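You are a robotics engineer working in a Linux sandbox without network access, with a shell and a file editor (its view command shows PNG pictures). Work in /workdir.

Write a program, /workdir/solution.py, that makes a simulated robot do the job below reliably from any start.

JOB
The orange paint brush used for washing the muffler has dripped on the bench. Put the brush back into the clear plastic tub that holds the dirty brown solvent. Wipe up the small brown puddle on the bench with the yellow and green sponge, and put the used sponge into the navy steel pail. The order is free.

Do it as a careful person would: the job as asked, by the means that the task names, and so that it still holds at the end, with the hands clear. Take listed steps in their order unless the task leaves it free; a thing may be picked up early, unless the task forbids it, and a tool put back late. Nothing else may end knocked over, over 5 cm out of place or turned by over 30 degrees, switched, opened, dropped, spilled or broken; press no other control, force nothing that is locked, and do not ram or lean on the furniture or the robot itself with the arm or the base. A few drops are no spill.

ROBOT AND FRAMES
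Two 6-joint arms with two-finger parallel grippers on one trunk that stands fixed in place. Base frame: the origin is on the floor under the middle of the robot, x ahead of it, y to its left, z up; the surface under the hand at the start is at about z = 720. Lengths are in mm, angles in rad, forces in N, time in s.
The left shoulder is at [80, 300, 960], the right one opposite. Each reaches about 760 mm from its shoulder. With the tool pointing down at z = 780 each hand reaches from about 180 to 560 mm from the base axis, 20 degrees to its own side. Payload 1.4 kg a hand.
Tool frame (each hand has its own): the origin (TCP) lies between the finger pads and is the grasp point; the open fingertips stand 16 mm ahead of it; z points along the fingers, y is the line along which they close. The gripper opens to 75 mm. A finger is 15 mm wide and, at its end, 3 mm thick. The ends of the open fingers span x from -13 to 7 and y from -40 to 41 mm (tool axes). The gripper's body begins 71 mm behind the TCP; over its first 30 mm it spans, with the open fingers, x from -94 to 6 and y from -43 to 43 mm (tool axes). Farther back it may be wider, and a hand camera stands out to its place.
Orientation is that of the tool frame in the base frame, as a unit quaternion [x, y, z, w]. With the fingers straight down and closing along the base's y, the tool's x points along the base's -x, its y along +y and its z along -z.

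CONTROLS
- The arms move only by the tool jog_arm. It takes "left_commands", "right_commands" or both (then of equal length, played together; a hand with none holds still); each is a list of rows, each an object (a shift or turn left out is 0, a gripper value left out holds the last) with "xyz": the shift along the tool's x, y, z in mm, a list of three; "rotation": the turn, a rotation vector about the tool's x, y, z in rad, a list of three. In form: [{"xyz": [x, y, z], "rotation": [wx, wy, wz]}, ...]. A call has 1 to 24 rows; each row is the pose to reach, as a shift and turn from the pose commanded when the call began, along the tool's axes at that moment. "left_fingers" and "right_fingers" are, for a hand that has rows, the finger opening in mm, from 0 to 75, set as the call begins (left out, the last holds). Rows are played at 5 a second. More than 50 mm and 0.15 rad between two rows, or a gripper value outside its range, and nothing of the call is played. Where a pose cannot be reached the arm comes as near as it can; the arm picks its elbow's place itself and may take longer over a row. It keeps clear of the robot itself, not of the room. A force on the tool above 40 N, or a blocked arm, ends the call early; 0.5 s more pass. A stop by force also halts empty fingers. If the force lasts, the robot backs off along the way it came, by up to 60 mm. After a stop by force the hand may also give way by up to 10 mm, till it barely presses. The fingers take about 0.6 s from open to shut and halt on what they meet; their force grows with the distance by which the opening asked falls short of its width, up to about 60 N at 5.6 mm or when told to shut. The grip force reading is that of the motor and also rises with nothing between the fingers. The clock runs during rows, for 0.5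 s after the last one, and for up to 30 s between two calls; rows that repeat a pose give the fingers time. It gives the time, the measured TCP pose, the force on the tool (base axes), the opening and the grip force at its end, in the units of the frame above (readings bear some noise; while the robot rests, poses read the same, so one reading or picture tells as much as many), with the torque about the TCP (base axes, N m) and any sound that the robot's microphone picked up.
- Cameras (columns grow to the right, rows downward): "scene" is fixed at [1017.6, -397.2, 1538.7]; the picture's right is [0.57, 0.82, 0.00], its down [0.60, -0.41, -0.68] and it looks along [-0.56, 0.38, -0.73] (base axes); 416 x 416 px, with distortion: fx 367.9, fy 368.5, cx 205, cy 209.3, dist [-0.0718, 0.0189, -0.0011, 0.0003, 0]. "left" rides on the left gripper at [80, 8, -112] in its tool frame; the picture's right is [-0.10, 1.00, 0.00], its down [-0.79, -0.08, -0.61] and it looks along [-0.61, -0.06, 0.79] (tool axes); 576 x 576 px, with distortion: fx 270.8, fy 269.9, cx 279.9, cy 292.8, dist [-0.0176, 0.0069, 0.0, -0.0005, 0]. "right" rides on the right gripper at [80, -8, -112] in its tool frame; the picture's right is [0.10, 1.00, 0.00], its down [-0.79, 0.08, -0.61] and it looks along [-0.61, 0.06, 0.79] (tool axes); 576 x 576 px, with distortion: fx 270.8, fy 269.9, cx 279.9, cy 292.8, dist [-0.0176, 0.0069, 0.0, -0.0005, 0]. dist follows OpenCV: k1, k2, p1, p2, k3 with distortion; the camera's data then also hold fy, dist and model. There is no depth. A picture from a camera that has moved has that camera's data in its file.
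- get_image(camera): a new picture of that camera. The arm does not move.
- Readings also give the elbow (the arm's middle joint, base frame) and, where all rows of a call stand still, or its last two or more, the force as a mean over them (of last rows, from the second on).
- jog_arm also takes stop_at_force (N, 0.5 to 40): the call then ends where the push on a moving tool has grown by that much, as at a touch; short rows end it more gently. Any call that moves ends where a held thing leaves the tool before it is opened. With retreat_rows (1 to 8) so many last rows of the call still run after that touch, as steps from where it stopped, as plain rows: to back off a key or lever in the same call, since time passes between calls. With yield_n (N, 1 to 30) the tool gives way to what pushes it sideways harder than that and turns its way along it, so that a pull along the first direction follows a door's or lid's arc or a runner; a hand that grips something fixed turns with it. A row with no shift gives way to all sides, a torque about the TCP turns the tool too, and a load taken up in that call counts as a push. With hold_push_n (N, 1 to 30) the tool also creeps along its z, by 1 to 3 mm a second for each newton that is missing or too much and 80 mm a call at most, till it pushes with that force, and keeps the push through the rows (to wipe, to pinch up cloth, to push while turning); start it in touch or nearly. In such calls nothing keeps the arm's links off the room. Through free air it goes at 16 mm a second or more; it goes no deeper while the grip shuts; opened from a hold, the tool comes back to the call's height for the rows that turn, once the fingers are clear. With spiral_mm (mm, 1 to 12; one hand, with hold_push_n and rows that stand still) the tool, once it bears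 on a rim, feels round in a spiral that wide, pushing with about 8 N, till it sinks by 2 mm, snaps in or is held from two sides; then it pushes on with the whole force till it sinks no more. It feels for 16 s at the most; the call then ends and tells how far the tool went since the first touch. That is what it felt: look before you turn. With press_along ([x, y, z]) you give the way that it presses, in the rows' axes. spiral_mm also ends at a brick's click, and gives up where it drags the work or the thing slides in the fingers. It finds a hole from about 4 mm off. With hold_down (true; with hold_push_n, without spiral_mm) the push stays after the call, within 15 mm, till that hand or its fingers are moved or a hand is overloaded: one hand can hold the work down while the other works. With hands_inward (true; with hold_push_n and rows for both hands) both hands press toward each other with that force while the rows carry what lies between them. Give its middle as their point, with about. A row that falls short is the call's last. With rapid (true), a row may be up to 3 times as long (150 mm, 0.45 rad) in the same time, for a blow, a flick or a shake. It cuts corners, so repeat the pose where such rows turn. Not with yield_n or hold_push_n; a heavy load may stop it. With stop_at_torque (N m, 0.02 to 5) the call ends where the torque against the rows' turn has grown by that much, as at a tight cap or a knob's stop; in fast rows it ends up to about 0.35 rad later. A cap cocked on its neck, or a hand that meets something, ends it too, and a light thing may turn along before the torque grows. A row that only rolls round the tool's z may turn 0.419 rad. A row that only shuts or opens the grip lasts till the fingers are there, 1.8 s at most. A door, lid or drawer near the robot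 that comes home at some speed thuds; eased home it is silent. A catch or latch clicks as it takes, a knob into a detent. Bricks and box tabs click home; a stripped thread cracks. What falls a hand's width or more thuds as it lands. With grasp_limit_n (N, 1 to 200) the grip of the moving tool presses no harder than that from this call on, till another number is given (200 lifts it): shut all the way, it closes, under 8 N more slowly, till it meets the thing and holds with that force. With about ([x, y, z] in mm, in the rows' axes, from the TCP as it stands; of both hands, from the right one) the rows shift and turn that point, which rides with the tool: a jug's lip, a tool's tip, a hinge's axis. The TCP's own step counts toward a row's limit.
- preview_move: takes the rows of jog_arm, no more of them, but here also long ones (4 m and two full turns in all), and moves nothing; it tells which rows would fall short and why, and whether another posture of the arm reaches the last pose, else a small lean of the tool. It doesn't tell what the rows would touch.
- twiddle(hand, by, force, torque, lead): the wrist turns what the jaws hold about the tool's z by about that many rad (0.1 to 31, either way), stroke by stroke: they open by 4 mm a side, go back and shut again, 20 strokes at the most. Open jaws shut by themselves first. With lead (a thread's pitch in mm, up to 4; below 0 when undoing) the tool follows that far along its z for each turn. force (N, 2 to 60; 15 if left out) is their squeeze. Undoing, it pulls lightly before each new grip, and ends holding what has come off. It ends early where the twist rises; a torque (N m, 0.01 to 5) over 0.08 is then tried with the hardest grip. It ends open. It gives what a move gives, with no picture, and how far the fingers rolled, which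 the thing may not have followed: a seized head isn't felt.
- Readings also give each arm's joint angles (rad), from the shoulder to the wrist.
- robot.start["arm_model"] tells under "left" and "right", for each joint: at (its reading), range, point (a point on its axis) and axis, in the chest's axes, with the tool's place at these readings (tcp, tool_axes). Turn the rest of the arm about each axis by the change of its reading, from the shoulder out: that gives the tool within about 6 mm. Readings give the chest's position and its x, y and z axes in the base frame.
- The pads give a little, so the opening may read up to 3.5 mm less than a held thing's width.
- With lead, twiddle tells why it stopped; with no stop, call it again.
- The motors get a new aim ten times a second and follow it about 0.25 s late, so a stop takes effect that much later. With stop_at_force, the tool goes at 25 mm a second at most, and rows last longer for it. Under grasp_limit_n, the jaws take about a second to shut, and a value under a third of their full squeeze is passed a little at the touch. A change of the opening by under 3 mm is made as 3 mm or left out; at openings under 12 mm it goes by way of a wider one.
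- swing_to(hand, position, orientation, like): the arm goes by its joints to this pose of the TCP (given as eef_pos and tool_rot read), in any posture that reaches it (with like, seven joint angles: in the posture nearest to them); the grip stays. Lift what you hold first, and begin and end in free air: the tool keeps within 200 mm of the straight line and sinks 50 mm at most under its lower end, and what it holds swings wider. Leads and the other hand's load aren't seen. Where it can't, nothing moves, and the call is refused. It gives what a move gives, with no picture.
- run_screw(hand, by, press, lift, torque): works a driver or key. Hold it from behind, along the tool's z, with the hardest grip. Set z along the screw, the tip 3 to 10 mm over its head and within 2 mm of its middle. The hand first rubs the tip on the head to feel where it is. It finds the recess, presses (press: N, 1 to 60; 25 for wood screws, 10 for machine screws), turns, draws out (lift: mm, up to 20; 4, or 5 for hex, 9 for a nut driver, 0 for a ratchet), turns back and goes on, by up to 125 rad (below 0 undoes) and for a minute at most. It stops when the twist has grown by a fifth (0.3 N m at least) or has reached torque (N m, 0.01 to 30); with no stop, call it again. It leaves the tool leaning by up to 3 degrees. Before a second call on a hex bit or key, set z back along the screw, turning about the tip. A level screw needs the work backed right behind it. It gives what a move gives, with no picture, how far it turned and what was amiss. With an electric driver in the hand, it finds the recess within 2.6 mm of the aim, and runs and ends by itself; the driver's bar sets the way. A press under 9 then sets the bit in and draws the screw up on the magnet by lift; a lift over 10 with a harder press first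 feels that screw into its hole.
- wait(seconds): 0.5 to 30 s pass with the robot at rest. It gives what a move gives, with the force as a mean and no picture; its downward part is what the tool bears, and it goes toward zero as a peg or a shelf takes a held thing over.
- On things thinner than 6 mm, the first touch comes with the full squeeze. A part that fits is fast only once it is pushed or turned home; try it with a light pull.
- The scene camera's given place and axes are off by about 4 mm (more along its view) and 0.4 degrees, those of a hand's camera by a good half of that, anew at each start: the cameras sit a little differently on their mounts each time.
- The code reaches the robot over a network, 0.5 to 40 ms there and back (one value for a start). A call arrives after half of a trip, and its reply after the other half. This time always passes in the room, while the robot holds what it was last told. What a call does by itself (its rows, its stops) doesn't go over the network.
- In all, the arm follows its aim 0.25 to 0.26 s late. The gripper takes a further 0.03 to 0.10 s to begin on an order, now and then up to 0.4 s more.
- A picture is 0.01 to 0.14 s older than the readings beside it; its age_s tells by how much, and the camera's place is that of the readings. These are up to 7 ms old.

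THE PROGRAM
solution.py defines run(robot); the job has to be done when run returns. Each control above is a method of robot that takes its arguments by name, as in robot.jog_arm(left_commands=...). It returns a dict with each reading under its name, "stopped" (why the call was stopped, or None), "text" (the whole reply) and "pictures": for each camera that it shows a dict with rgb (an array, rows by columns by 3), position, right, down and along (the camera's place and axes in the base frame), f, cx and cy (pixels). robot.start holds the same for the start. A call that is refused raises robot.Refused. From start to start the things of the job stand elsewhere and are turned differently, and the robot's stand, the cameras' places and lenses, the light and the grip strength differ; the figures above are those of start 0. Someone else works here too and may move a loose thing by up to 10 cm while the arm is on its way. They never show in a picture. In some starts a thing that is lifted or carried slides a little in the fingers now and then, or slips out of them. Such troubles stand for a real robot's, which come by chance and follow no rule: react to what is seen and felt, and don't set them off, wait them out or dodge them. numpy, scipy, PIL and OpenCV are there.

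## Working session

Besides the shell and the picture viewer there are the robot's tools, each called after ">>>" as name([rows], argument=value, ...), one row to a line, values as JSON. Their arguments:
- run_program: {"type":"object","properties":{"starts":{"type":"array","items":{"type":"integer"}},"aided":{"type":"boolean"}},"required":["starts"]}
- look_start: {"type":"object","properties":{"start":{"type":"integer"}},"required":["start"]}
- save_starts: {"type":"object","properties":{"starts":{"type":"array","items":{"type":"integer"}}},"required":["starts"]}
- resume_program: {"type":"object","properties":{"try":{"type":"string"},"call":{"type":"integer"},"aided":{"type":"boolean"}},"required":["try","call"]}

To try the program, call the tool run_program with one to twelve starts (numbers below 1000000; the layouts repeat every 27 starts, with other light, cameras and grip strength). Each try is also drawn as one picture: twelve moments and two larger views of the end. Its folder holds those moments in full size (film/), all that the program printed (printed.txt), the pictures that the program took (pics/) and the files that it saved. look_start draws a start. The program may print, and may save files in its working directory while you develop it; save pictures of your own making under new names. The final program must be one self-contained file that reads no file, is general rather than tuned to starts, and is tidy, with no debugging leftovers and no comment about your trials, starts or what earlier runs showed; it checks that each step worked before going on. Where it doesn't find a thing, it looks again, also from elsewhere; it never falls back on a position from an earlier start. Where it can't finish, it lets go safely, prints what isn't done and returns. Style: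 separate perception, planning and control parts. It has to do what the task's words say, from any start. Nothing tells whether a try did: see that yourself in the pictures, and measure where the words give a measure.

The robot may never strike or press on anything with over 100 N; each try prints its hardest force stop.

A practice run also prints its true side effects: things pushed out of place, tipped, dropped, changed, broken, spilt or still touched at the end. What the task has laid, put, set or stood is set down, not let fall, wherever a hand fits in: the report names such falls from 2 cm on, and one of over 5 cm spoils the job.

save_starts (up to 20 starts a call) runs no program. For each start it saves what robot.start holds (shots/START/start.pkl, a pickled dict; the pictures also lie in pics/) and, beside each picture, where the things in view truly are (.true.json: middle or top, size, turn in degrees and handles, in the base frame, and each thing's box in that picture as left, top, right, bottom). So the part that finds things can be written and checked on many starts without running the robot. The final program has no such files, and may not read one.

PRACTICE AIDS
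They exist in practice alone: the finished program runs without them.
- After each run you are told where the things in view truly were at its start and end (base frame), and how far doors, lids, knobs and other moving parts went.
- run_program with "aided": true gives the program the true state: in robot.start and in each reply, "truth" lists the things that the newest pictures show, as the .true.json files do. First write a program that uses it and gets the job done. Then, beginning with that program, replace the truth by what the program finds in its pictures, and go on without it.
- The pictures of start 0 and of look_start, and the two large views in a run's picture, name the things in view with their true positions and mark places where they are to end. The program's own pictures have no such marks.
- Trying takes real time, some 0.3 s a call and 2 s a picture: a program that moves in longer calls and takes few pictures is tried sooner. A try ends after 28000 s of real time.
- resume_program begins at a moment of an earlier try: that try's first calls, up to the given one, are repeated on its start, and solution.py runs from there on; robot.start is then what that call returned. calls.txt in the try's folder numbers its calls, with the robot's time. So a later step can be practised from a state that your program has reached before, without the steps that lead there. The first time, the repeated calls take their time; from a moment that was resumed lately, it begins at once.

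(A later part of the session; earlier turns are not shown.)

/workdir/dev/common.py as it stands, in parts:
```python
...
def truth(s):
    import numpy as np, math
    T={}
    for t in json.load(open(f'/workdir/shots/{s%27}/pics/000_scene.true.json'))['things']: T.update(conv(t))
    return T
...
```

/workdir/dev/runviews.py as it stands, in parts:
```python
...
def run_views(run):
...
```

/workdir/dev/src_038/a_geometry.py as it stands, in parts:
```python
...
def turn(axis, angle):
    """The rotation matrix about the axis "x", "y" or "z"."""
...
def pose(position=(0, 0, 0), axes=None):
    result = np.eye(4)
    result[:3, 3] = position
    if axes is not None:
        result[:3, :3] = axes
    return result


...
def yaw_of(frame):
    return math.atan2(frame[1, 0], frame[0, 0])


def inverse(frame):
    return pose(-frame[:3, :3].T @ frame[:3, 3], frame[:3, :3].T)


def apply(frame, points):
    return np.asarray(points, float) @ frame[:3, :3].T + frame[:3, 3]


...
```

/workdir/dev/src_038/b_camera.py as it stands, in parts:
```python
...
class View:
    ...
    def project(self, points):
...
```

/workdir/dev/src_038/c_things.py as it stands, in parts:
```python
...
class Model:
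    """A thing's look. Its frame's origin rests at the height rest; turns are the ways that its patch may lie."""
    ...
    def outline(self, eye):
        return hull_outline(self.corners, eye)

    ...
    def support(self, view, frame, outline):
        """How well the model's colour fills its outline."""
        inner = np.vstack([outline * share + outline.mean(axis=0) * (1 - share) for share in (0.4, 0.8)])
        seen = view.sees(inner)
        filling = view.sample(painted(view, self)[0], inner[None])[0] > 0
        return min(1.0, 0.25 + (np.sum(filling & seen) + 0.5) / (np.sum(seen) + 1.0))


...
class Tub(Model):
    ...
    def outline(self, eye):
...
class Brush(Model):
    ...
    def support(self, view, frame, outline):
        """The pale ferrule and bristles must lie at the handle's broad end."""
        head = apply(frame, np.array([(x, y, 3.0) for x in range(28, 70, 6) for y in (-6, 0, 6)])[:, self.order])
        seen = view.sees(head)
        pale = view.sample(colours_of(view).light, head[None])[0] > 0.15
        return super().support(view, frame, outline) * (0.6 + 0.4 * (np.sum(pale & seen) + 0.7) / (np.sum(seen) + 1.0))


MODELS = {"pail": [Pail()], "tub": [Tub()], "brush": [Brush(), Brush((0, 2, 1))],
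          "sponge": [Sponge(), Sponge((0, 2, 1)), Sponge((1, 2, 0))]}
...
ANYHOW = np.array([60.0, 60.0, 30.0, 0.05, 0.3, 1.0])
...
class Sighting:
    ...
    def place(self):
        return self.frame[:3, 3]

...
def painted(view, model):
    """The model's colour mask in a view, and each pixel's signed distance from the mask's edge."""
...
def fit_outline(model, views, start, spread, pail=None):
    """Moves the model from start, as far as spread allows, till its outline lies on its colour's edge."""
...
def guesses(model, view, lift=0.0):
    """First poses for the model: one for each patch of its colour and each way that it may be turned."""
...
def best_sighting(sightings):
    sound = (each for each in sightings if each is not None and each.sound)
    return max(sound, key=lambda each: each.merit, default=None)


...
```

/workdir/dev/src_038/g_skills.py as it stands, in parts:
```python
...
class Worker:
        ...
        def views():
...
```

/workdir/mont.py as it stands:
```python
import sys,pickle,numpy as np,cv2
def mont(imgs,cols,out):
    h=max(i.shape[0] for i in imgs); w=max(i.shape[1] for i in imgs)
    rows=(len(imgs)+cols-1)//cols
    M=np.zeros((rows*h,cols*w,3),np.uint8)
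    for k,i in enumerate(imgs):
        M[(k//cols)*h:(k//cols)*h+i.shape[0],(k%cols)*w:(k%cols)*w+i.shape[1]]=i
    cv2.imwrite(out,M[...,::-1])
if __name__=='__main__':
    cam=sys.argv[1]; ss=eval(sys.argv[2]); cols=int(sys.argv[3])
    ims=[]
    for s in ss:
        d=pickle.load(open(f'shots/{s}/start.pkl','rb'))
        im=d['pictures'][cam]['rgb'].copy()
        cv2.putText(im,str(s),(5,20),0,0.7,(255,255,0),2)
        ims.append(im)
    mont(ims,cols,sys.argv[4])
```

```bash
cd /workdir && sed -n '/DROP brush/,/>> wipe_puddle/p' runs/039_start18915/log.txt | cut -c1-260 | head -120; ls runs/039_start18915/; cat pn.py
```

```text
DROP brush 0.8200229280124458 [445.3 175.6 857.8]
<< lean_brush EXC Setback injected drop
<< return_brush EXC Setback injected drop
    l t93.3 attempt>recover>grip>fingers n3 R5.3 pos [431.  172.3 872.7] err [-1.4 -0.6 -7.4] F [-0.3, 0.2, 0.4] w 0.0 g 35.5  
    l t94.9 attempt>recover>open_to>fingers n3 R3.3 pos [431.1 172.4 872.7] err [-1.3 -0.5 -7.4] F [-3.8, 0.2, -1.0] w 49.9 g 0.1  
>> return_brush t95
  LOOK 19 scene R1.4/1.5 pail [ 727.6 -101.5  720. ] y35 a1.00 s1.00 e4.0 d[-1.4  5.5] | tub [473.7 233.5 720. ] y52 a0.89 s0.72 e6.7 d[-1.3  1.5] | sponge [619.4 131.1 736. ] y96 a0.98 s1.00 e4.8 d[-3.6  4.1]
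    l t97.2 view_from>travel>_drop_swing>swing n8 R3.8 pos [457.9 171.9 869.7] err [-1.9  1.  -6.2] F [3.5, -0.4, -0.3] w 49.9 g 0.1  
  LOOK 20 left R2.2/3.5 tub [470.2 234.  720. ] y53 a0.92 s1.00 e1.9 d[-4.8  2. ] | sponge [620.1 130.4 736. ] y96 a1.00 s0.67 e3.4 d[-2.9  3.4]
    l t100.3 view_from>travel>_drop_swing>swing n8 R4.5 pos [457.7 181.9 871.7] err [-1.  -0.8 -4.2] F [5.5, -0.9, -0.1] w 49.9 g 0.1  
  LOOK 21 left R2.2/3.8 tub [471.  234.6 720. ] y53 a0.90 s0.87 e2.3 d[-4.   2.6] | sponge [619.6 130.3 736. ] y95 a1.00 s0.39 e4.1 d[-3.4  3.3]
    l t104.9 view_from>travel>_drop_swing>swing n15 R6.9 pos [451.9 162.8 872.3] err [-0.1  0.8 -3.6] F [4.8, -2.0, -0.4] w 49.9 g 0.0  
  LOOK 22 left R2.1/2.9 tub [470.9 235.3 720. ] y53 a0.89 s0.92 e1.6 d[-4.1  3.3] | sponge [620.3 132.9 736. ] y95 a1.00 s0.75 e2.8 d[-2.7  5.9]
  = find_anyhow ('[429.3 169.2 789.3] y18 a0.92 s1.00 e3.2', 'pitch 5', {'name': 'orange paint brush', 'centre': [431.0, 166.0, 787.0], 'size': [187.0, 28.0, 12.0], 'yaw': 17.0, 'tilt': 96, 'foot_top_z': [766.0, 808.0]})
>> take brush t105
  plan brush ('left', array([458.1, 182. , 798.3]), 'lean 13', 'cost 7.0') 0.2s
    l t109.4 close_in>travel>_drop_swing>swing n13 R6.5 pos [457.1 181.8 875.2] err [-1.  -0.2 -5. ] F [6.1, -2.3, 0.1] w 49.9 g 0.0  
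  LOOK 23 left R3.0/4.1 pail [722.6 -98.9 720. ] y155 a0.97 s0.58 e6.6 d[-6.4  8.1] | tub [469.  234.1 720. ] y53 a0.92 s0.86 e2.0 d[-6.   2.1] | brush [431.7 170.1 789.5] y18 a0.97 s0.82 e2.4 d[0.7 4.1] | sponge [620.  132.8 736. ] y95 a0.99 s0.53 e3.9 d[-3. 
    l t111.5 close_in>travel>_drop_swing>swing n3 R3.9 pos [462.  181.9 835.8] err [ 1.4 -1.1  5.3] F [0.7, -0.7, 2.1] w 49.9 g 0.0  
  LOOK 24 left R1.9/2.7 pail [721.2 -98.9 720. ] y155 a0.96 s0.49 e8.4 d[-7.8  8.1] | tub [468.8 234.1 720. ] y53 a0.91 s0.81 e1.9 d[-6.2  2.1] | brush [433.2 170.9 789.7] y18 a0.79 s0.76 e2.2 d[2.2 4.9] | sponge [619.8 132.6 736. ] y95 a0.99 s0.46 e4.2 d[-3.2
  = drift [0.2 0.8]
    l t113.7 __enter__>lowered>follow>slide n4 R3.4 pos [463.4 185.  814.4] err [ 2.6 -0.6  6.1] F [-0.8, -0.6, 1.9] w 49.9 g 0.1  
    l t115.0 __enter__>lowered>follow>slide n4 R2.1 pos [462.4 184.7 794. ] err [ 2.8 -0.4  5.4] F [-0.1, -0.7, 2.2] w 49.9 g 0.0  
    l t117.8 g>take>grip>fingers n3 R5.0 pos [460.6 184.2 791. ] err [ 1.  -0.9  2.5] F [-0.6, -0.5, 1.2] w 11.7 g 24.6  
    l t120.0 __exit__>lowered>nudge>slide n7 R6.3 pos [456.9 185.2 835.5] err [-2.6  0.  -5. ] F [-3.5, 0.7, -0.8] w 11.7 g 24.8  
  LOOK 25 left R2.1/4.5 pail [718.9 -98.2 720. ] y36 a0.96 s0.45 e8.4 d[-10.1   8.8] | tub [468.8 233.4 720. ] y53 a1.00 s0.85 e1.9 d[-6.2  1.4] | sponge [619.1 130.8 736. ] y95 a1.00 s0.42 e4.4 d[-3.9  3.8]
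      held brush [23.6 -0.6 -0.9] pitch 4.7 load [434.5 177.5 834.7] truth {'centre': [425.0, 169.0, 831.0], 'size': [187.0, 28.0, 12.0], 'yaw': 17.0, 'tilt': 102}
>> lean_brush t120
  plan tub ('left', array([470.7, 236.7, 762.5]), 'lean 16', 'cost 0.0') 0.0s
    l t123.5 close_in>travel>_drop_swing>swing n10 R6.8 pos [469.6 237.1 891.1] err [-1.   0.4  0.6] F [-7.3, -0.9, -1.2] w 11.7 g 28.4  
  LOOK 26 left R2.1/3.2 tub [470.4 234.3 720. ] y53 a1.00 s0.38 e2.7 d[-4.6  2.3] | sponge [619.3 131.5 736. ] y95 a0.98 s1.00 e2.5 d[-3.7  4.5]
      held brush [23.6 -0.6 -0.9] pitch 4.7 load [456.1 218.9 898.5] truth {'centre': [452.0, 204.0, 899.0], 'size': [187.0, 28.0, 12.0], 'yaw': 52.0, 'tilt': 90}
    l t125.8 close_in>travel>_drop_swing>swing n4 R4.4 pos [473.9 237.3 844.9] err [ 1.7 -0.3  4.4] F [-5.2, 0.4, 1.3] w 11.7 g 29.6  
  LOOK 27 left R3.0/4.0 tub [470.2 234.  720. ] y53 a1.00 s0.61 e2.1 d[-4.8  2. ] | sponge [618.9 131.6 736. ] y95 a0.98 s1.00 e2.3 d[-4.1  4.6]
      held brush [23.6 -0.6 -0.9] pitch 4.7 load [460.4 219.  852.2] truth {'centre': [456.0, 204.0, 853.0], 'size': [187.0, 28.0, 12.0], 'yaw': 52.0, 'tilt': 91}
  = drift [-1.5  0.4]
    l t129.3 __enter__>lowered>follow>slide n10 R6.9 pos [470.7 238.4 777.1] err [1.7 0.4 4. ] F [0.4, 0.5, 1.4] w 11.7 g 28.8  
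    l t130.7 __enter__>lowered>follow>slide n4 R3.7 pos [471.1 237.1 765.6] err [ 2.3 -0.2  9.1] F [-2.6, 0.5, 3.1] w 11.7 g 29.3  
    l t132.4 g>lean_brush>open_to>fingers n3 R4.4 pos [470.8 236.8 766.2] err [ 1.9 -0.5  9.7] F [-0.9, -0.3, 0.0] w 31.6 g 0.0  
    l t135.1 __exit__>lowered>nudge>slide n11 R6.0 pos [465.4 237.5 842.2] err [-3.4  0.2 -8.7] F [1.2, -1.5, -2.4] w 31.6 g 0.1  
<< return_brush False
>> return_brush t135
    l t136.9 view_from>travel>_drop_swing>swing n6 R2.9 pos [480.4 243.2 892.9] err [-1.4  1.  -7. ] F [-3.1, 0.4, -1.9] w 31.6 g 0.0  
  LOOK 28 left R2.4/5.4 sponge [618.7 131.  736. ] y95 a0.99 s1.00 e2.6 d[-4.3  4. ]
    l t141.2 view_from>travel>_drop_swing>swing n13 R5.8 pos [478.8 224.8 895. ] err [ 0.1  1.9 -4.9] F [5.7, -1.0, 0.9] w 31.6 g 0.1  
  LOOK 29 left R3.2/4.6 sponge [617.7 131.9 736. ] y96 a1.00 s0.36 e4.3 d[-5.3  4.9]
  = find_anyhow ('[409.8 152.1 792.4] y-125 a0.77 s1.00 e5.7', 'pitch 10', {'name': 'orange paint brush', 'centre': [454.0, 204.0, 771.0], 'size': [187.0, 28.0, 12.0], 'yaw': 52.0, 'tilt': 90, 'foot_top_z': [722.0, 819.0]})
<< return_brush False
>> return_brush t141
>> take brush t141
  plan brush ('left', array([391.9, 126.8, 800.9]), 'lean 10', 'cost 3.0') 0.5s
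    l t145.2 close_in>close_in>open_to>fingers n3 R5.2 pos [478.3 226.1 894.5] err [-0.1  3.3 -5.2] F [0.3, -0.2, 0.0] w 49.5 g 0.1  
    l t148.2 close_in>travel>_drop_swing>swing n12 R4.3 pos [392.  129.6 880. ] err [ 0.2  2.7 -2.9] F [-2.1, 0.4, -0.7] w 49.5 g 0.0  
  LOOK 30 left R1.6/3.0 brush [408.3 151.6 792.6] y-128 a0.86 s0.76 e2.5 d[-45.7 -52.4]
    l t150.5 close_in>travel>_drop_swing>swing n3 R3.3 pos [391.3 127.5 838.3] err [2.  0.5 5.3] F [0.1, -0.3, 1.0] w 49.5 g 0.1  
  LOOK 31 left R2.7/3.5 brush [410.  154.5 792. ] y-128 a0.83 s0.74 e2.3 d[-44.  -49.5]
  = drift [ 0.6 -0.7]
    l t152.7 __enter__>lowered>follow>slide n4 R3.1 pos [390.8 128.3 815.8] err [ 1.5 -0.8  5.6] F [-0.4, 1.0, 2.1] w 49.5 g 0.2  
    l t154.0 __enter__>lowered>follow>slide n4 R2.5 pos [391.4 128.6 796.1] err [ 1.5 -1.8  5.2] F [-0.8, -0.7, 2.9] w 49.5 g 0.0  
    l t156.8 g>take>grip>fingers n3 R4.5 pos [389.  129.4 793.2] err [-0.8 -0.9  2.3] F [-1.7, 0.9, 1.3] w 0.0 g 45.4  
    l t158.1 g>take>open_to>fingers n3 R2.1 pos [390.4 128.4 793.3] err [ 0.5 -2.   2.4] F [1.5, -0.2, 0.0] w 49.9 g 0.0  
    l t160.0 __exit__>lowered>nudge>slide n7 R3.0 pos [386.8 131.4 837.7] err [-3.1  1.  -5.3] F [-0.4, -0.5, -2.7] w 49.9 g 0.1  
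<< take EXC Setback the fingers have missed the brush
<< return_brush EXC Setback the fingers have missed the brush
>> return_brush t160
  LOOK 32 scene R2.3/2.5 pail [725.4 -99.5 720. ] y24 a1.00 s1.00 e4.0 d[-3.6  7.5] | sponge [617.1 132.  736. ] y96 a0.98 s1.00 e4.7 d[-5.9  5. ]
    l t164.1 view_from>travel>_drop_swing>swing n17 R5.4 pos [423.2 145.6 944.6] err [-1.4 -2.4  2.6] F [-2.0, 0.8, 0.2] w 49.9 g 0.0  
  LOOK 33 left R1.8/2.7 sponge [617.6 130.4 736. ] y95 a1.00 s0.33 e5.0 d[-5.4  3.4]
    l t167.2 view_from>travel>_drop_swing>swing n8 R4.0 pos [424.3 158.5 938.8] err [-0.2 -1.3 -3.1] F [8.7, -3.1, 1.7] w 49.9 g 0.1  
  LOOK 34 left R2.5/3.4 pail [721.6 -99.1 720. ] y167 a0.98 s0.50 e4.9 d[-7.4  7.9] | sponge [617.9 133.7 736. ] y96 a0.99 s0.33 e4.7 d[-5.1  6.7]
    l t171.6 view_from>travel>_drop_swing>swing n15 R6.0 pos [415.9 141.  939.9] err [-0.3  1.3 -2.1] F [-1.2, 1.0, -0.3] w 49.9 g 0.0  
  LOOK 35 left R2.5/3.4 pail [721.5 -97.7 720. ] y169 a0.98 s0.38 e5.5 d[-7.5  9.3] | sponge [618.3 132.2 736. ] y95 a0.99 s1.00 e2.8 d[-4.7  5.2]
  = find_anyhow None
    l t174.0 view_from>travel>_drop_swing>swing n3 R3.3 pos [401.7 189.9 927.8] err [ 1.7 -0.1 -2.2] F [5.2, -2.1, 1.1] w 49.9 g 0.0  
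  LOOK 36 left R1.7/2.6 sponge [618.4 132.3 736. ] y95 a1.00 s0.74 e3.4 d[-4.6  5.3]
  = find_anyhow None
    l t178.6 view_from>travel>_drop_swing>swing n14 R5.6 pos [440.1  61.2 952.9] err [0.1 1.2 2.9] F [-5.3, 3.8, -1.3] w 49.9 g 0.1  
  LOOK 37 left R1.7/2.6 pail [ 723.8 -100.   720. ] y163 a0.96 s0.57 e4.7 d[-5.2  7. ] | brush [409.8 155.  791.9] y-129 a0.85 s1.00 e3.2 d[-44.2 -49. ] | sponge [618.6 132.8 736. ] y95 a0.96 s0.93 e3.7 d[-4.4  5.8]
>> take brush t179
  plan brush ('left', array([390.3, 130.9, 800.3]), 'lean 10', 'cost 3.0') 0.3s
    l t185.2 close_in>travel>_drop_swing>swing n24 R8.8 pos [389.8 131.2 879.5] err [-0.5  0.3 -2.9] F [3.8, -2.0, -0.1] w 49.9 g 0.1  
  LOOK 38 left R2.2/3.2 brush [407.4 151.2 792.7] y-128 a0.81 s0.76 e2.3 d[-46.6 -52.8]
    l t187.4 close_in>travel>_drop_swing>swing n3 R3.8 pos [390.4 127.  838.1] err [2.1 0.3 4.9] F [0.9, 0.9, 1.6] w 49.9 g 0.0  
  LOOK 39 left R1.7/2.7 brush [410.9 155.5 791.7] y-128 a0.85 s0.71 e2.3 d[-43.1 -48.5]
  = drift [-0.  -1.4]
    l t189.8 __enter__>lowered>follow>slide n4 R3.7 pos [391.3 128.6 815.2] err [ 1.5 -0.7  4.9] F [0.2, -0.6, 1.6] w 49.9 g 0.1  
    l t191.1 __enter__>lowered>follow>slide n4 R2.3 pos [392.1 128.6 796.5] err [ 1.7 -1.6  5.1] F [-0.3, -0.8, 2.5] w 49.9 g 0.0  
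    l t193.9 g>take>grip>fingers n3 R4.1 pos [390.2 129.1 793.9] err [-0.2 -1.1  2.6] F [-0.2, -0.4, 0.7] w 0.0 g 36.5  
    l t195.4 g>take>open_to>fingers n3 R2.4 pos [389.8 129.2 793.6] err [-0.6 -1.   2.3] F [-1.0, 0.5, 0.2] w 49.5 g 0.0  
    l t197.3 __exit__>lowered>nudge>slide n7 R3.4 pos [386.2 131.8 836.9] err [-4.2  1.6 -6.1] F [-1.5, 0.4, -2.9] w 49.5 g 0.0  
<< take EXC Setback the fingers have missed the brush
<< return_brush EXC Setback the fingers have missed the brush
>> return_brush t197
  LOOK 40 scene R1.2/1.3 pail [725.1 -99.2 720. ] y59 a1.00 s1.00 e3.9 d[-3.9  7.8] | sponge [616.8 132.3 736. ] y95 a0.98 s1.00 e4.7 d[-6.2  5.3]
    l t201.4 view_from>travel>_drop_swing>swing n17 R5.5 pos [423.4 146.6 943.5] err [-1.5 -1.7  1.8] F [-5.2, 1.0, -1.4] w 49.5 g 0.1  
  LOOK 41 left R1.5/2.7 sponge [617.8 130.7 736. ] y95 a1.00 s0.33 e5.2 d[-5.2  3.7]
    l t204.7 view_from>travel>_drop_swing>swing n8 R3.3 pos [424.8 158.1 937.7] err [-0.  -1.9 -4. ] F [6.2, -2.1, 0.4] w 49.5 g 0.0  
  LOOK 42 left R1.4/2.4 pail [721.9 -99.  720. ] y61 a0.98 s0.49 e5.0 d[-7.1  8. ] | sponge [617.7 133.9 736. ] y95 a0.98 s0.33 e4.6 d[-5.3  6.9]
    l t209.3 view_from>travel>_drop_swing>swing n15 R4.5 pos [416.5 142.1 938.6] err [ 0.1  2.2 -3.1] F [1.9, -0.7, -0.3] w 49.5 g 0.0  
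  LOOK 43 left R2.3/3.3 pail [721.6 -97.8 720. ] y60 a0.98 s0.37 e5.8 d[-7.4  9.2] | sponge [618.2 132.2 736. ] y95 a0.99 s1.00 e2.8 d[-4.8  5.2]
  = find_anyhow None
    l t211.8 view_from>travel>_drop_swing>swing n3 R2.6 pos [400.3 190.8 928.3] err [ 0.3  0.8 -1.7] F [1.7, -1.9, 0.5] w 49.5 g 0.1  
  LOOK 44 left R1.7/3.2 sponge [618.1 132.  736. ] y96 a1.00 s0.74 e3.5 d[-4.9  5. ]
  = find_anyhow None
    l t216.7 view_from>travel>_drop_swing>swing n14 R5.0 pos [439.5  61.1 953.6] err [-0.5  1.1  3.6] F [-1.3, 1.3, -0.2] w 49.5 g 0.0  
  LOOK 45 left R1.5/2.7 pail [722.8 -99.3 720. ] y61 a0.95 s0.56 e5.0 d[-6.2  7.7] | brush [410.2 155.6 791.6] y-129 a0.82 s1.00 e3.3 d[-43.8 -48.4] | sponge [618.1 132.5 736. ] y95 a0.97 s0.92 e3.7 d[-4.9  5.5]
>> take brush t217
  plan brush ('left', array([390.6, 131.5, 800. ]), 'lean 10', 'cost 3.0') 0.3s
    l t223.6 close_in>travel>_drop_swing>swing n24 R7.8 pos [389.9 131.7 879.2] err [-0.7  0.2 -2.8] F [3.5, -2.6, -0.1] w 49.5 g 0.1  
  LOOK 46 left R1.9/3.1 brush [407.  150.9 792.6] y-128 a0.84 s0.76 e2.3 d[-47.  -53.1]
  plan brush ('left', array([387.8, 126.5, 801. ]), 'lean 10', 'cost 3.0') 0.3s
    l t226.3 close_in>travel>_drop_swing>swing n3 R2.7 pos [390.7 127.6 837.9] err [2.9 1.1 4.8] F [0.3, 1.7, 1.5] w 49.5 g 0.0  
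  LOOK 47 left R1.5/2.8 brush [407.8 153.1 792.2] y-129 a0.84 s0.74 e2.2 d[-46.2 -50.9]
  = drift [-0.2 -1.6]
    l t228.9 __enter__>lowered>follow>slide n4 R3.5 pos [386.7 127.9 814.1] err [1.7 1.5 3.3] F [-1.8, 2.0, 0.1] w 49.5 g 0.1  
    l t230.2 __enter__>lowered>follow>slide n4 R2.1 pos [389.7 126.7 798.6] err [3.5 0.8 5.3] F [0.5, 0.0, 1.3] w 49.5 g 0.1  
    l t233.0 g>take>grip>fingers n3 R4.1 pos [386.8 126.4 796.2] err [0.6 0.5 2.9] F [-1.5, 1.3, 0.5] w 0.0 g 44.9  
    l t234.5 g>take>open_to>fingers n3 R2.3 pos [386.  126.7 795.4] err [-0.2  0.8  2.2] F [-3.0, 0.3, -1.4] w 50.3 g 0.0  
    l t236.2 __exit__>lowered>nudge>slide n6 R2.3 pos [383.6 128.5 837.1] err [-2.6  2.6 -5.8] F [0.1, 0.2, -3.2] w 50.3 g 0.1  
<< take EXC Setback the fingers have missed the brush
calls.txt
film
film.png
log.txt
pics
printed.txt
solution.py
views.pkl
import sys,glob,cv2,numpy as np
from mont import mont
# pn.py SIZE run:look,look ...   (look numbers as in log.txt; f<k> = film frame)
S=int(sys.argv[1]); ims=[]
for a in sys.argv[2:]:
    run,ks=a.split(':'); d=glob.glob(f'runs/{run.replace("_","_start")}')[0]
    fs=sorted(glob.glob(d+'/pics/*.png'),key=lambda f:int(f.split('/')[-1].split('_')[0]))[2:]; fl=sorted(glob.glob(d+'/film/*'))
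    for k in ks.split(','):
        f=fl[int(k[1:])] if k[0]=='f' else fs[int(k)]
        im=cv2.resize(cv2.imread(f)[...,::-1],(S,S),interpolation=cv2.INTER_AREA); im=(255*(im/255.)**.7).astype(np.uint8).copy(); cv2.putText(im,run[4:]+' '+k+' '+f.split('/')[-1][:-4],(4,14),0,.5,(255,255,0),1); ims.append(im)
mont(ims,min(len(ims),1600//S),'v/a.png')
```

```bash
cd /workdir && sed -n '/DROP brush/,/>> lay/p' runs/039_start18902/log.txt | grep -vE '^    l t.*(follow|open_to|nudge)' | cut -c1-330 | head -90; cat dev/runviews.py dev/tedge.py
```

```text
DROP brush 0.9204303238121885 [492.3 246.8 878. ]
<< lean_brush EXC Setback injected drop
<< return_brush EXC Setback injected drop
    l t104.6 attempt>recover>grip>fingers n3 R5.3 pos [485.5 261.8 893.3] err [ 0.2 -3.3  2. ] F [-0.6, -0.3, -0.6] w 0.0 g 28.8  
>> return_brush t106
  LOOK 24 scene R1.4/1.6 pail [ 635.6 -186.   720. ] y138 a1.00 s1.00 e5.6 d[8.6 8. ] | brush [447.2 205.5 726. ] y-53 a0.96 s1.00 e5.5 d[-38.8 -36.5] | sponge [659.5  -2.1 736. ] y142 a0.92 s1.00 e5.1 d[5.5 3.9]
>> take brush t106
  plan brush ('left', array([434. , 220.2, 738. ]), 'lean 12', 'cost 3.0') 0.0s
    l t107.6 close_in>travel>_drop_swing>swing n5 R2.8 pos [434.  222.7 817.2] err [-0.   2.4 -2.7] F [6.0, -0.9, -1.8] w 50.2 g 0.1  
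  LOOK 25 left R1.9/5.1 
  LOOK 26 scene R3.4/3.8 pail [ 635.8 -185.8  720. ] y139 a1.00 s1.00 e5.7 d[8.8 8.2] | brush [446.7 204.8 726. ] y-53 a0.95 s1.00 e5.5 d[-39.3 -37.2] | sponge [659.2  -1.  736. ] y143 a0.95 s1.00 e5.1 d[5.2 5. ]
    l t110.1 close_in>travel>_drop_swing>swing n3 R2.4 pos [436.9 219.8 776. ] err [3.3 0.2 6.1] F [-0.2, 0.4, 2.4] w 50.2 g 0.2  
  LOOK 27 left R1.4/2.6 
  LOOK 28 scene R3.2/3.6 pail [ 635.8 -185.7  720. ] y72 a1.00 s1.00 e5.6 d[8.8 8.3] | brush [444.6 203.4 726. ] y-56 a0.95 s0.81 e6.3 d[-41.4 -38.6] | sponge [659.4  -1.3 736. ] y145 a0.97 s1.00 e5.2 d[5.4 4.7]
  = drift [-1.9  1. ]
    l t116.7 g>take>grip>fingers n3 R4.9 pos [430.8 217.6 736. ] err [ 3.2 -1.7  6.9] F [-0.6, 0.1, 3.4] w 0.0 g 38.7  
<< take EXC Setback the fingers have missed the brush
<< return_brush EXC Setback the fingers have missed the brush
>> return_brush t120
  LOOK 29 scene R2.1/2.3 pail [ 635.7 -185.5  720. ] y138 a0.99 s1.00 e5.6 d[8.7 8.5] | brush [445.9 204.2 726. ] y-54 a0.95 s0.87 e5.9 d[-40.1 -37.8] | sponge [659.3  -1.3 736. ] y145 a0.96 s1.00 e5.1 d[5.3 4.7]
>> take brush t120
  plan brush ('left', array([432. , 223.1, 734.2]), 'lean 25', 'cost 2.5') 0.0s
    l t121.7 close_in>travel>_drop_swing>swing n4 R2.5 pos [431.  223.1 813. ] err [-1.  -0.  -3.3] F [4.2, -2.0, 0.5] w 50.6 g 0.0  
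  LOOK 30 left R1.7/2.6 
  LOOK 31 scene R2.8/3.0 pail [ 635.9 -185.5  720. ] y138 a1.00 s1.00 e5.6 d[8.9 8.5] | brush [446.4 205.3 726. ] y-53 a0.96 s1.00 e5.5 d[-39.6 -36.7] | sponge [659.2  -0.8 736. ] y144 a0.96 s1.00 e5.2 d[5.2 5.2]
    l t123.9 close_in>travel>_drop_swing>swing n3 R2.1 pos [435.5 223.6 771.4] err [ 3.3 -0.4  5.2] F [-0.6, -0.8, 1.6] w 50.6 g 0.1  
  LOOK 32 left R2.1/3.2 
  LOOK 33 scene R3.7/3.8 pail [ 635.9 -185.3  720. ] y72 a1.00 s1.00 e5.7 d[8.9 8.7] | brush [444.3 205.1 726. ] y-54 a0.95 s0.69 e6.8 d[-41.7 -36.9] | sponge [659.5  -1.1 736. ] y143 a0.96 s1.00 e5.2 d[5.5 4.9]
  = drift [-1.1  1.8]
    l t130.1 g>take>grip>fingers n3 R4.0 pos [432.1 223.5 736. ] err [ 3.4 -3.3 10.6] F [-3.3, -0.1, 6.9] w 0.0 g 35.7  
<< take EXC Setback the fingers have missed the brush
<< return_brush EXC Setback the fingers have missed the brush
>> return_brush t134
  LOOK 34 scene R1.6/1.7 pail [ 635.8 -185.3  720. ] y78 a1.00 s1.00 e5.6 d[8.8 8.7] | brush [445.5 204.6 726. ] y-53 a0.95 s0.82 e5.8 d[-40.5 -37.4] | sponge [659.6  -0.6 736. ] y143 a0.96 s1.00 e5.2 d[5.6 5.4]
>> take brush t134
  plan brush ('left', array([431.5, 223.5, 734.2]), 'lean 25', 'cost 2.5') 0.0s
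    l t135.3 close_in>travel>_drop_swing>swing n3 R2.2 pos [428.3 225.  810.3] err [-3.2  1.5 -6. ] F [0.1, 1.0, -2.1] w 49.9 g 0.1  
  LOOK 35 left R2.3/5.0 
  LOOK 36 scene R2.7/2.8 pail [ 635.8 -185.5  720. ] y138 a0.99 s1.00 e5.6 d[8.8 8.5] | brush [446.1 205.2 726. ] y-53 a0.96 s1.00 e5.5 d[-39.9 -36.8] | sponge [659.3  -2.2 736. ] y142 a0.96 s1.00 e5.2 d[5.3 3.8]
    l t137.6 close_in>travel>_drop_swing>swing n3 R2.1 pos [434.5 224.2 770.7] err [2.5 0.2 4.5] F [-1.8, 0.8, 1.6] w 49.9 g 0.1  
  LOOK 37 left R2.1/3.0 
  LOOK 38 scene R2.5/2.6 pail [ 635.8 -185.4  720. ] y139 a1.00 s1.00 e5.6 d[8.8 8.6] | brush [444.9 204.7 726. ] y-54 a0.94 s0.71 e6.7 d[-41.1 -37.3] | sponge [659.2  -1.2 736. ] y145 a0.97 s1.00 e5.2 d[5.2 4.8]
  = drift [-1.5  0.5]
    l t144.2 g>take>grip>fingers n3 R4.3 pos [431.  222.8 736.3] err [ 3.7 -2.  11.1] F [-3.2, 0.9, 6.9] w 0.0 g 26.4  
<< take EXC Setback the fingers have missed the brush
<< return_brush EXC Setback the fingers have missed the brush
>> return_brush t148
  LOOK 39 scene R1.6/1.8 pail [ 635.7 -185.6  720. ] y139 a1.00 s1.00 e5.6 d[8.7 8.4] | brush [445.1 204.7 726. ] y-54 a0.97 s0.82 e5.9 d[-40.9 -37.3] | sponge [658.8  -1.4 736. ] y143 a0.96 s1.00 e5.1 d[4.8 4.6]
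>> take brush t148
  plan brush ('left', array([431.9, 222.6, 735. ]), 'lean 20', 'cost 2.0') 0.0s
    l t149.3 close_in>travel>_drop_swing>swing n3 R1.9 pos [428.2 223.6 811.7] err [-3.7  0.9 -5.3] F [-1.4, 0.7, -1.5] w 50.2 g 0.1  
  LOOK 40 left R1.9/2.9 
  LOOK 41 scene R2.9/3.0 pail [ 635.6 -185.6  720. ] y78 a1.00 s1.00 e5.6 d[8.6 8.4] | brush [446.4 204.8 726. ] y-53 a0.95 s1.00 e5.5 d[-39.6 -37.2] | sponge [658.8  -0.9 736. ] y144 a0.97 s1.00 e5.1 d[4.8 5.1]
    l t151.7 close_in>travel>_drop_swing>swing n3 R2.0 pos [434.6 222.3 772.2] err [ 1.7 -0.3  5.2] F [-0.1, -0.2, 1.8] w 50.2 g 0.0  
  LOOK 42 left R2.4/3.5 
  LOOK 43 scene R2.9/3.2 pail [ 635.4 -185.4  720. ] y138 a0.99 s1.00 e5.6 d[8.4 8.6] | brush [445.  204.4 726. ] y-54 a0.94 s0.72 e6.6 d[-41.  -37.6] | sponge [658.8  -1.1 736. ] y142 a0.96 s1.00 e5.1 d[4.8 4.9]
  = drift [-1.5  0.6]
    l t158.3 g>take>grip>fingers n3 R5.2 pos [432.6 221.4 736.3] err [ 4.1 -2.3 10.3] F [-1.0, 0.7, 5.3] w 0.0 g 2.8  
<< take EXC Setback the fingers have missed the brush
<< return_brush EXC Setback the fingers have missed the brush
>> return_brush t162
  LOOK 44 scene R2.9/3.1 pail [ 635.5 -185.3  720. ] y138 a1.00 s1.00 e5.6 d[8.5 8.7] | brush [445.5 204.2 726. ] y-54 a0.94 s0.84 e5.8 d[-40.5 -37.8] | sponge [659.1  -1.  736. ] y143 a0.97 s1.00 e5.1 d[5.1 5. ]
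    l t164.7 view_from>travel>_drop_swing>swing n9 R3.9 pos [460.  201.5 879.1] err [-0.2  1.   3.2] F [-5.9, 2.7, -0.9] w 49.6 g 0.1  
  LOOK 45 left R1.8/3.1 pail [ 632.1 -186.6  720. ] y144 a0.94 s0.36 e8.5 d[5.1 7.4]
    l t168.0 view_from>travel>_drop_swing>swing n8 R4.9 pos [456.8 211.  871.8] err [-1.6 -1.3 -4.1] F [5.1, -1.5, 0.4] w 49.6 g 0.1  
  LOOK 46 left R1.6/2.5 sponge [659.8   1.  736. ] y147 a0.83 s0.78 e3.8 d[5.8 7. ]
    l t172.5 view_from>travel>_drop_swing>swing n15 R6.8 pos [451.6 193.  873.4] err [-1.5  1.9 -2.5] F [0.6, 0.5, -0.9] w 49.6 g 0.0  
  LOOK 47 left R2.3/3.2 
  = find_anyhow ('[489.7 244.5 783.6] y-54 a0.99 s0.93 e3.3', 'pitch -1', {'name': 'orange paint brush', 'centre': [486.0, 242.0, 784.0], 'size': [187.0, 28.0, 12.0], 'yaw': -54.0, 'tilt': 5, 'foot_top_z': [775.0, 792.0]})
>> take brush t172
  plan brush ('left', array([478.3, 260.4, 794.1]), 'lean 9', 'cost 1.0') 0.1s
    l t175.0 close_in>travel>_drop_swing>swing n4 R3.4 pos [477.  262.  873.3] err [-1.3  1.5 -2.8] F [5.3, -0.8, -0.5] w 49.6 g 0.0  
  LOOK 48 left R2.3/3.4 brush [489.6 243.7 783.6] y-54 a0.99 s1.00 e1.9 d[3.6 1.7] | sponge [659.8  -1.6 736. ] y146 a0.96 s0.79 e5.7 d[5.8 4.4]
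    l t177.1 close_in>travel>_drop_swing>swing n3 R3.1 pos [481.1 260.7 833.6] err [2.9 1.2 7.5] F [0.1, 0.3, 1.3] w 49.6 g 0.0  
  LOOK 49 left R2.3/3.4 brush [489.5 243.4 783.6] y-54 a0.89 s1.00 e1.8 d[3.5 1.4] | sponge [660.5  -1.7 736. ] y148 a0.98 s0.53 e6.5 d[6.5 4.3]
  = drift [-0.6  1.3]
    l t183.3 g>take>grip>fingers n3 R4.5 pos [477.2 260.5 789.8] err [2.  0.6 5.8] F [-1.9, 0.2, 2.3] w 16.3 g 27.2  
  LOOK 50 left R1.9/3.0 tub [526.1 260.9 720. ] y116 a0.92 s0.55 e2.0 d[0.1 3.9]
      held brush [-17.6  -4.9  10.4] pitch -10.5 load [478.9 242.5 820.6] truth {'centre': [478.0, 242.0, 821.0], 'size': [187.0, 28.0, 12.0], 'yaw': -54.0, 'tilt': 5}
>> lay t185
import sys; sys.path.insert(0,'/workdir/dev'); from data import *; exec(load('abcde'))
np.set_printoptions(precision=2,suppress=True,linewidth=200)
def run_views(run):
    d=glob.glob(f'/workdir/runs/{run.replace("_","_start")}')[0]
    fs=sorted(glob.glob(d+'/pics/*.png'),key=lambda f:int(f.split('/')[-1].split('_')[0])); D=pickle.load(open(d+'/views.pkl','rb')); V=[]
    for i,x in enumerate(D):
        f=fs[i] if i>2 else [g for g in fs[:3] if x['camera'] in g.split('/')[-1]][0]
        v=View.__new__(View); v.__dict__.update(x); v.rgb=np.ascontiguousarray(cv2.imread(f)[...,::-1]); v.open=np.unpackbits(x['open']).reshape(v.rgb.shape[:2]); v.colours=None; v.masks={}
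        v.found={n:Sighting(MODELS[n][0],f) for n,f in v.found.items()}
        V.append(v)
    return V
def checks(run):
    d=glob.glob(f'/workdir/runs/{run.replace("_","_start")}')[0]; out=[]; L=[]
    import re
    for l in open(d+'/log.txt'):
        m=re.match(r'\s+LOOK (\d+) (left|right)',l)
        if m: L.append(int(m[1])+2)
        if l.startswith('>> wipe_puddle'): L=[]
        if '= puddle_remains' in l and 'None' not in l: out.append((L,l.split()[-1]))
    return out
def survey_things(V):
    T={}
    for v in V[:9]:
        if v.camera!='scene': T.update(v.found)
    return T
def puddle_of(V):
    class B: margin=staticmethod(lambda p:np.where((p[:,0]>330)&(p[:,0]<650)&(np.abs(p[:,1])<200),9.,-9.))
    return find_puddle(V[:9],list(survey_things(V).values()),B)
exec(open('/workdir/dev/runviews.py').read())
def each(v):
    out=[]
    for m in MODELS['brush']:
        b=max((f for f in (fit_outline(m,[v],s,ON_BENCH) for s in guesses(m,v)) if f is not None),key=lambda f:f.merit,default=None)
        out.append(b)
    return out
def d(b,T): return 'None' if b is None else 'a%.2f s%.2f e%.1f d%s'%(b.agree,b.seen,b.error,np.round(b.place[:2]-T[:2]))
if sys.argv[1]=='edge':
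    V=run_views('035_16223')
    for i in list(range(17,45))+[328,335,344,353]:
        v=V[i+2]; T=np.array(v.truth.get('brush',{}).get('centre',[0,0,0.])); f=find_on_bench('brush',v)
        print(i,v.camera,[d(b,T) for b in each(v)],f and MODELS['brush'].index(f.model),f and f.firm)
    f=find_anyhow('brush',V[20:23]); print(f and (MODELS['brush'].index(f.model),f.agree,f.place))
else:
    for r in sys.argv[1:]:
        V=run_views(r); n=0; bad=[]
        for i,v in enumerate(V):
            f=find_on_bench('brush',v)
            if f is not None:
                n+=1
                if f.model is not MODELS['brush'][0]: bad.append((i-2,v.camera,'F' if f.firm else '-','brush' in v.found,[d(b,f.place) for b in each(v)]))
        print(r,n,*bad,sep='\n   ' if bad else ' ',flush=True)
```

```bash
cd /workdir && python3 pn.py 400 039_18915:28,29,30,33 039_18902:f5,25,26,27 && echo ok
```

```text
ok
```

View /workdir/v/a.png

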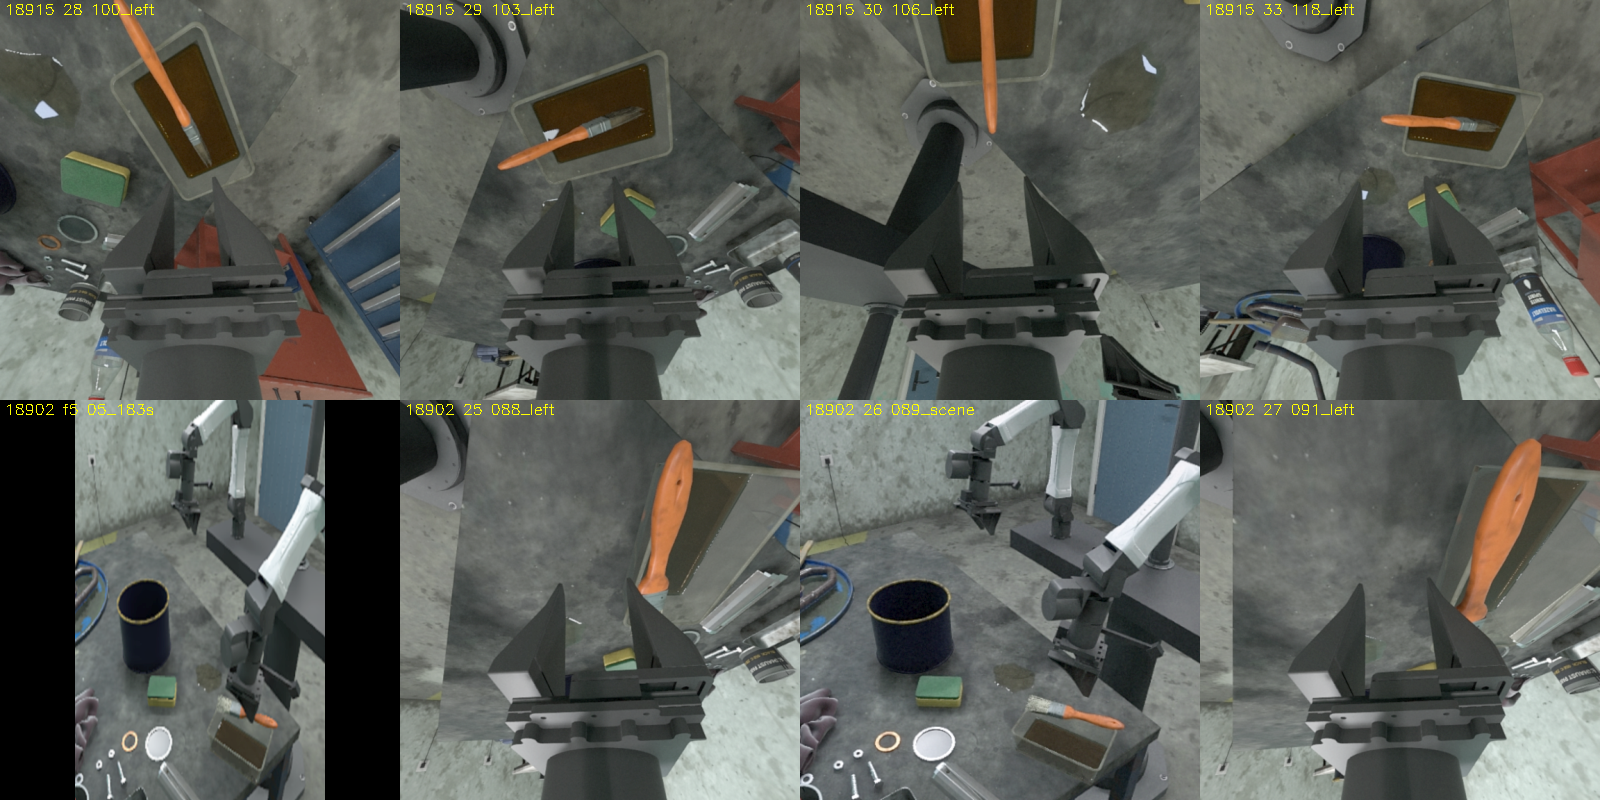

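```bash
cd /workdir && cat > dev/tany.py <<'EOF'
exec(open('/workdir/dev/runviews.py').read())
import time
def d(b): return 'None' if b is None else 'm%d a%.2f s%.2f e%.1f %s y%.0f p%.0f'%(MODELS['brush'].index(b.model),b.agree,b.seen,b.error,b.place.round(0),np.degrees(yaw_of(b.frame)),np.degrees(np.arcsin(b.frame[2,0])))
def per(views,slants,lifts):
    out=[]
    for m in MODELS['brush']:
        g=[s@pose(axes=turn('y',sl)) for v in views[:2] for lift,sl in zip(lifts,slants) for s in guesses(m,v,lift)]
        out.append(best_sighting(fit_outline(m,views,s,ANYHOW) for s in g))
    return out
for run,sets in (('039_18915',[(29,28),(35,34,33),(36,35,34),(37,36,35),(22,21,20),(43,42,41)]),('039_18902',[(47,46,45)])):
    V=run_views(run)
    for ks in sets:
        vs=[V[k+2] for k in ks]; print(run,ks,vs[0].truth.get('brush'))
        for sl,li in (((0,0),(0,45)),((0,0,.3),(0,70,55))):
            t=time.time(); r=per(vs,sl,li); print('   ',sl,[d(b) for b in r],'%.1fs'%(time.time()-t))
EOF
python3 dev/tany.py
```

```text
039_18915 (29, 28) {'name': 'orange paint brush', 'centre': [454.0, 204.0, 771.0], 'size': [187.0, 28.0, 12.0], 'yaw': 52.0, 'tilt': 90, 'foot_top_z': [722.0, 819.0]}
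    (0, 0) ['None', 'm1 a0.76 s1.00 e5.5 [411. 153. 792.] y-125 p10'] 0.2s
    (0, 0, 0.3) ['None', 'm1 a0.78 s1.00 e6.0 [412. 155. 795.] y-126 p13'] 0.3s
039_18915 (35, 34, 33) {'name': 'orange paint brush', 'centre': [454.0, 204.0, 771.0], 'size': [187.0, 28.0, 12.0], 'yaw': 52.0, 'tilt': 90, 'foot_top_z': [722.0, 819.0]}
    (0, 0) ['None', 'None'] 0.3s
    (0, 0, 0.3) ['None', 'None'] 0.4s
039_18915 (36, 35, 34) {'name': 'orange paint brush', 'centre': [454.0, 204.0, 771.0], 'size': [187.0, 28.0, 12.0], 'yaw': 52.0, 'tilt': 90, 'foot_top_z': [722.0, 819.0]}
    (0, 0) ['None', 'None'] 0.3s
    (0, 0, 0.3) ['None', 'None'] 0.4s
039_18915 (37, 36, 35) {'name': 'orange paint brush', 'centre': [454.0, 204.0, 771.0], 'size': [187.0, 28.0, 12.0], 'yaw': 52.0, 'tilt': 90, 'foot_top_z': [722.0, 819.0]}
    (0, 0) ['None', 'None'] 0.3s
    (0, 0, 0.3) ['None', 'None'] 0.4s
039_18915 (22, 21, 20) {'name': 'orange paint brush', 'centre': [431.0, 166.0, 787.0], 'size': [187.0, 28.0, 12.0], 'yaw': 17.0, 'tilt': 96, 'foot_top_z': [766.0, 808.0]}
    (0, 0) ['None', 'm1 a0.91 s1.00 e3.2 [430. 170. 790.] y18 p6'] 0.3s
    (0, 0, 0.3) ['None', 'm1 a0.91 s1.00 e3.2 [430. 170. 790.] y18 p6'] 0.4s
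039_18915 (43, 42, 41) {'name': 'orange paint brush', 'centre': [454.0, 204.0, 771.0], 'size': [187.0, 28.0, 12.0], 'yaw': 52.0, 'tilt': 90, 'foot_top_z': [722.0, 819.0]}
    (0, 0) ['None', 'None'] 0.3s
    (0, 0, 0.3) ['None', 'None'] 0.4s
039_18902 (47, 46, 45) {'name': 'orange paint brush', 'centre': [486.0, 242.0, 784.0], 'size': [187.0, 28.0, 12.0], 'yaw': -54.0, 'tilt': 5, 'foot_top_z': [775.0, 792.0]}
    (0, 0) ['m0 a0.99 s0.93 e3.3 [492. 247. 784.] y-54 p-1', 'None'] 0.5s
    (0, 0, 0.3) ['m0 a0.99 s0.93 e3.2 [492. 247. 784.] y-54 p-1', 'None'] 0.7s
```

```bash
cd /workdir && cat > dev/tany2.py <<'EOF'
exec(open('/workdir/dev/runviews.py').read())
def d(b): return 'None' if b is None else 'm%d a%.2f s%.2f e%.1f %s y%.0f p%.0f'%(MODELS['brush'].index(b.model),b.agree,b.seen,b.error,b.place.round(0),np.degrees(yaw_of(b.frame)),np.degrees(np.arcsin(b.frame[2,0])))
V=run_views('039_18915'); m=MODELS['brush'][1]
T=pose((452,206,771),turn('z',np.radians(52))@turn('y',np.radians(23)))
ims=[]
for ks in [(29,28),(35,34,33),(37,36,35)]:
    vs=[V[k+2] for k in ks]; f=fit_outline(m,vs,T,ANYHOW); print(ks,d(f),[d(fit_outline(m,vs,s,ANYHOW)) for v in vs[:2] for l in (0,45) for s in guesses(m,v,l)])
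    for v in vs[:2]:
        o=apply(f.frame,m.outline(apply(inverse(f.frame),v.position))); print('   sup',Model.support(m,v,f.frame,o),m.support(v,f.frame,o))
        im=cv2.resize(v.rgb,None,fx=2,fy=2); im[cv2.resize(painted(v,m)[0],None,fx=2,fy=2)>0,2]=255
        P=v.project(o)*2
        for p in P: cv2.circle(im,(int(p[0]),int(p[1])),1,(0,255,0),-1)
        c=P.mean(0).astype(int); c=np.clip(c,250,1152-250); ims.append(im[c[1]-250:c[1]+250,c[0]-250:c[0]+250])
sys.path.insert(0,'/workdir'); from mont import mont; mont(ims,3,'/workdir/v/a.png')
EOF
python3 dev/tany2.py
```

```text
(29, 28) m1 a0.72 s1.00 e4.5 [454. 212. 774.] y53 p-20 ['m1 a0.61 s1.00 e7.2 [447. 202. 777.] y59 p10', 'm1 a0.56 s1.00 e12.3 [430. 150. 722.] y-109 p-41', 'm1 a0.72 s1.00 e4.7 [453. 212. 777.] y54 p-16', 'm1 a0.76 s1.00 e5.5 [411. 153. 792.] y-125 p10', 'm1 a0.72 s1.00 e8.3 [445. 200. 778.] y57 p1', 'm1 a0.63 s1.00 e7.0 [403. 134. 772.] y-119 p-22', 'm1 a0.72 s1.00 e4.8 [453. 212. 777.] y54 p-16', 'm1 a0.61 s1.00 e6.8 [404. 137. 778.] y-120 p-16']
   sup 1.0 0.6854545454545454
   sup 1.0 0.8127272727272727
(35, 34, 33) m1 a0.67 s1.00 e4.2 [453. 213. 778.] y54 p-15 ['m1 a0.67 s1.00 e4.2 [453. 213. 778.] y55 p-14', 'm1 a0.59 s1.00 e5.8 [412. 154. 794.] y-125 p12', 'm1 a0.65 s1.00 e4.1 [453. 213. 779.] y55 p-14', 'm1 a0.61 s1.00 e5.7 [412. 155. 797.] y-125 p13', 'm1 a0.67 s1.00 e4.2 [453. 213. 778.] y55 p-14', 'm1 a0.59 s1.00 e5.7 [412. 154. 794.] y-125 p12', 'm1 a0.65 s1.00 e4.1 [453. 213. 779.] y55 p-14', 'm1 a0.61 s1.00 e5.6 [412. 155. 796.] y-125 p13']
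   sup 1.0 0.6672727272727272
   sup 1.0 0.6699999999999999
(37, 36, 35) m1 a0.74 s1.00 e2.9 [453. 211. 773.] y54 p-18 ['m1 a0.73 s1.00 e2.9 [454. 211. 773.] y54 p-18', 'm1 a0.62 s1.00 e3.1 [414. 158. 794.] y-128 p19', 'm1 a0.72 s1.00 e2.8 [453. 211. 773.] y54 p-18', 'm1 a0.60 s1.00 e3.0 [412. 155. 794.] y-126 p15', 'm1 a0.73 s1.00 e2.9 [453. 211. 773.] y54 p-18', 'm1 a0.60 s1.00 e3.2 [412. 155. 792.] y-126 p13', 'm1 a0.72 s1.00 e2.9 [453. 211. 773.] y54 p-18', 'm1 a0.60 s1.00 e3.0 [412. 155. 794.] y-126 p15']
   sup 1.0 0.9581818181818181
   sup 1.0 0.6854545454545454
```

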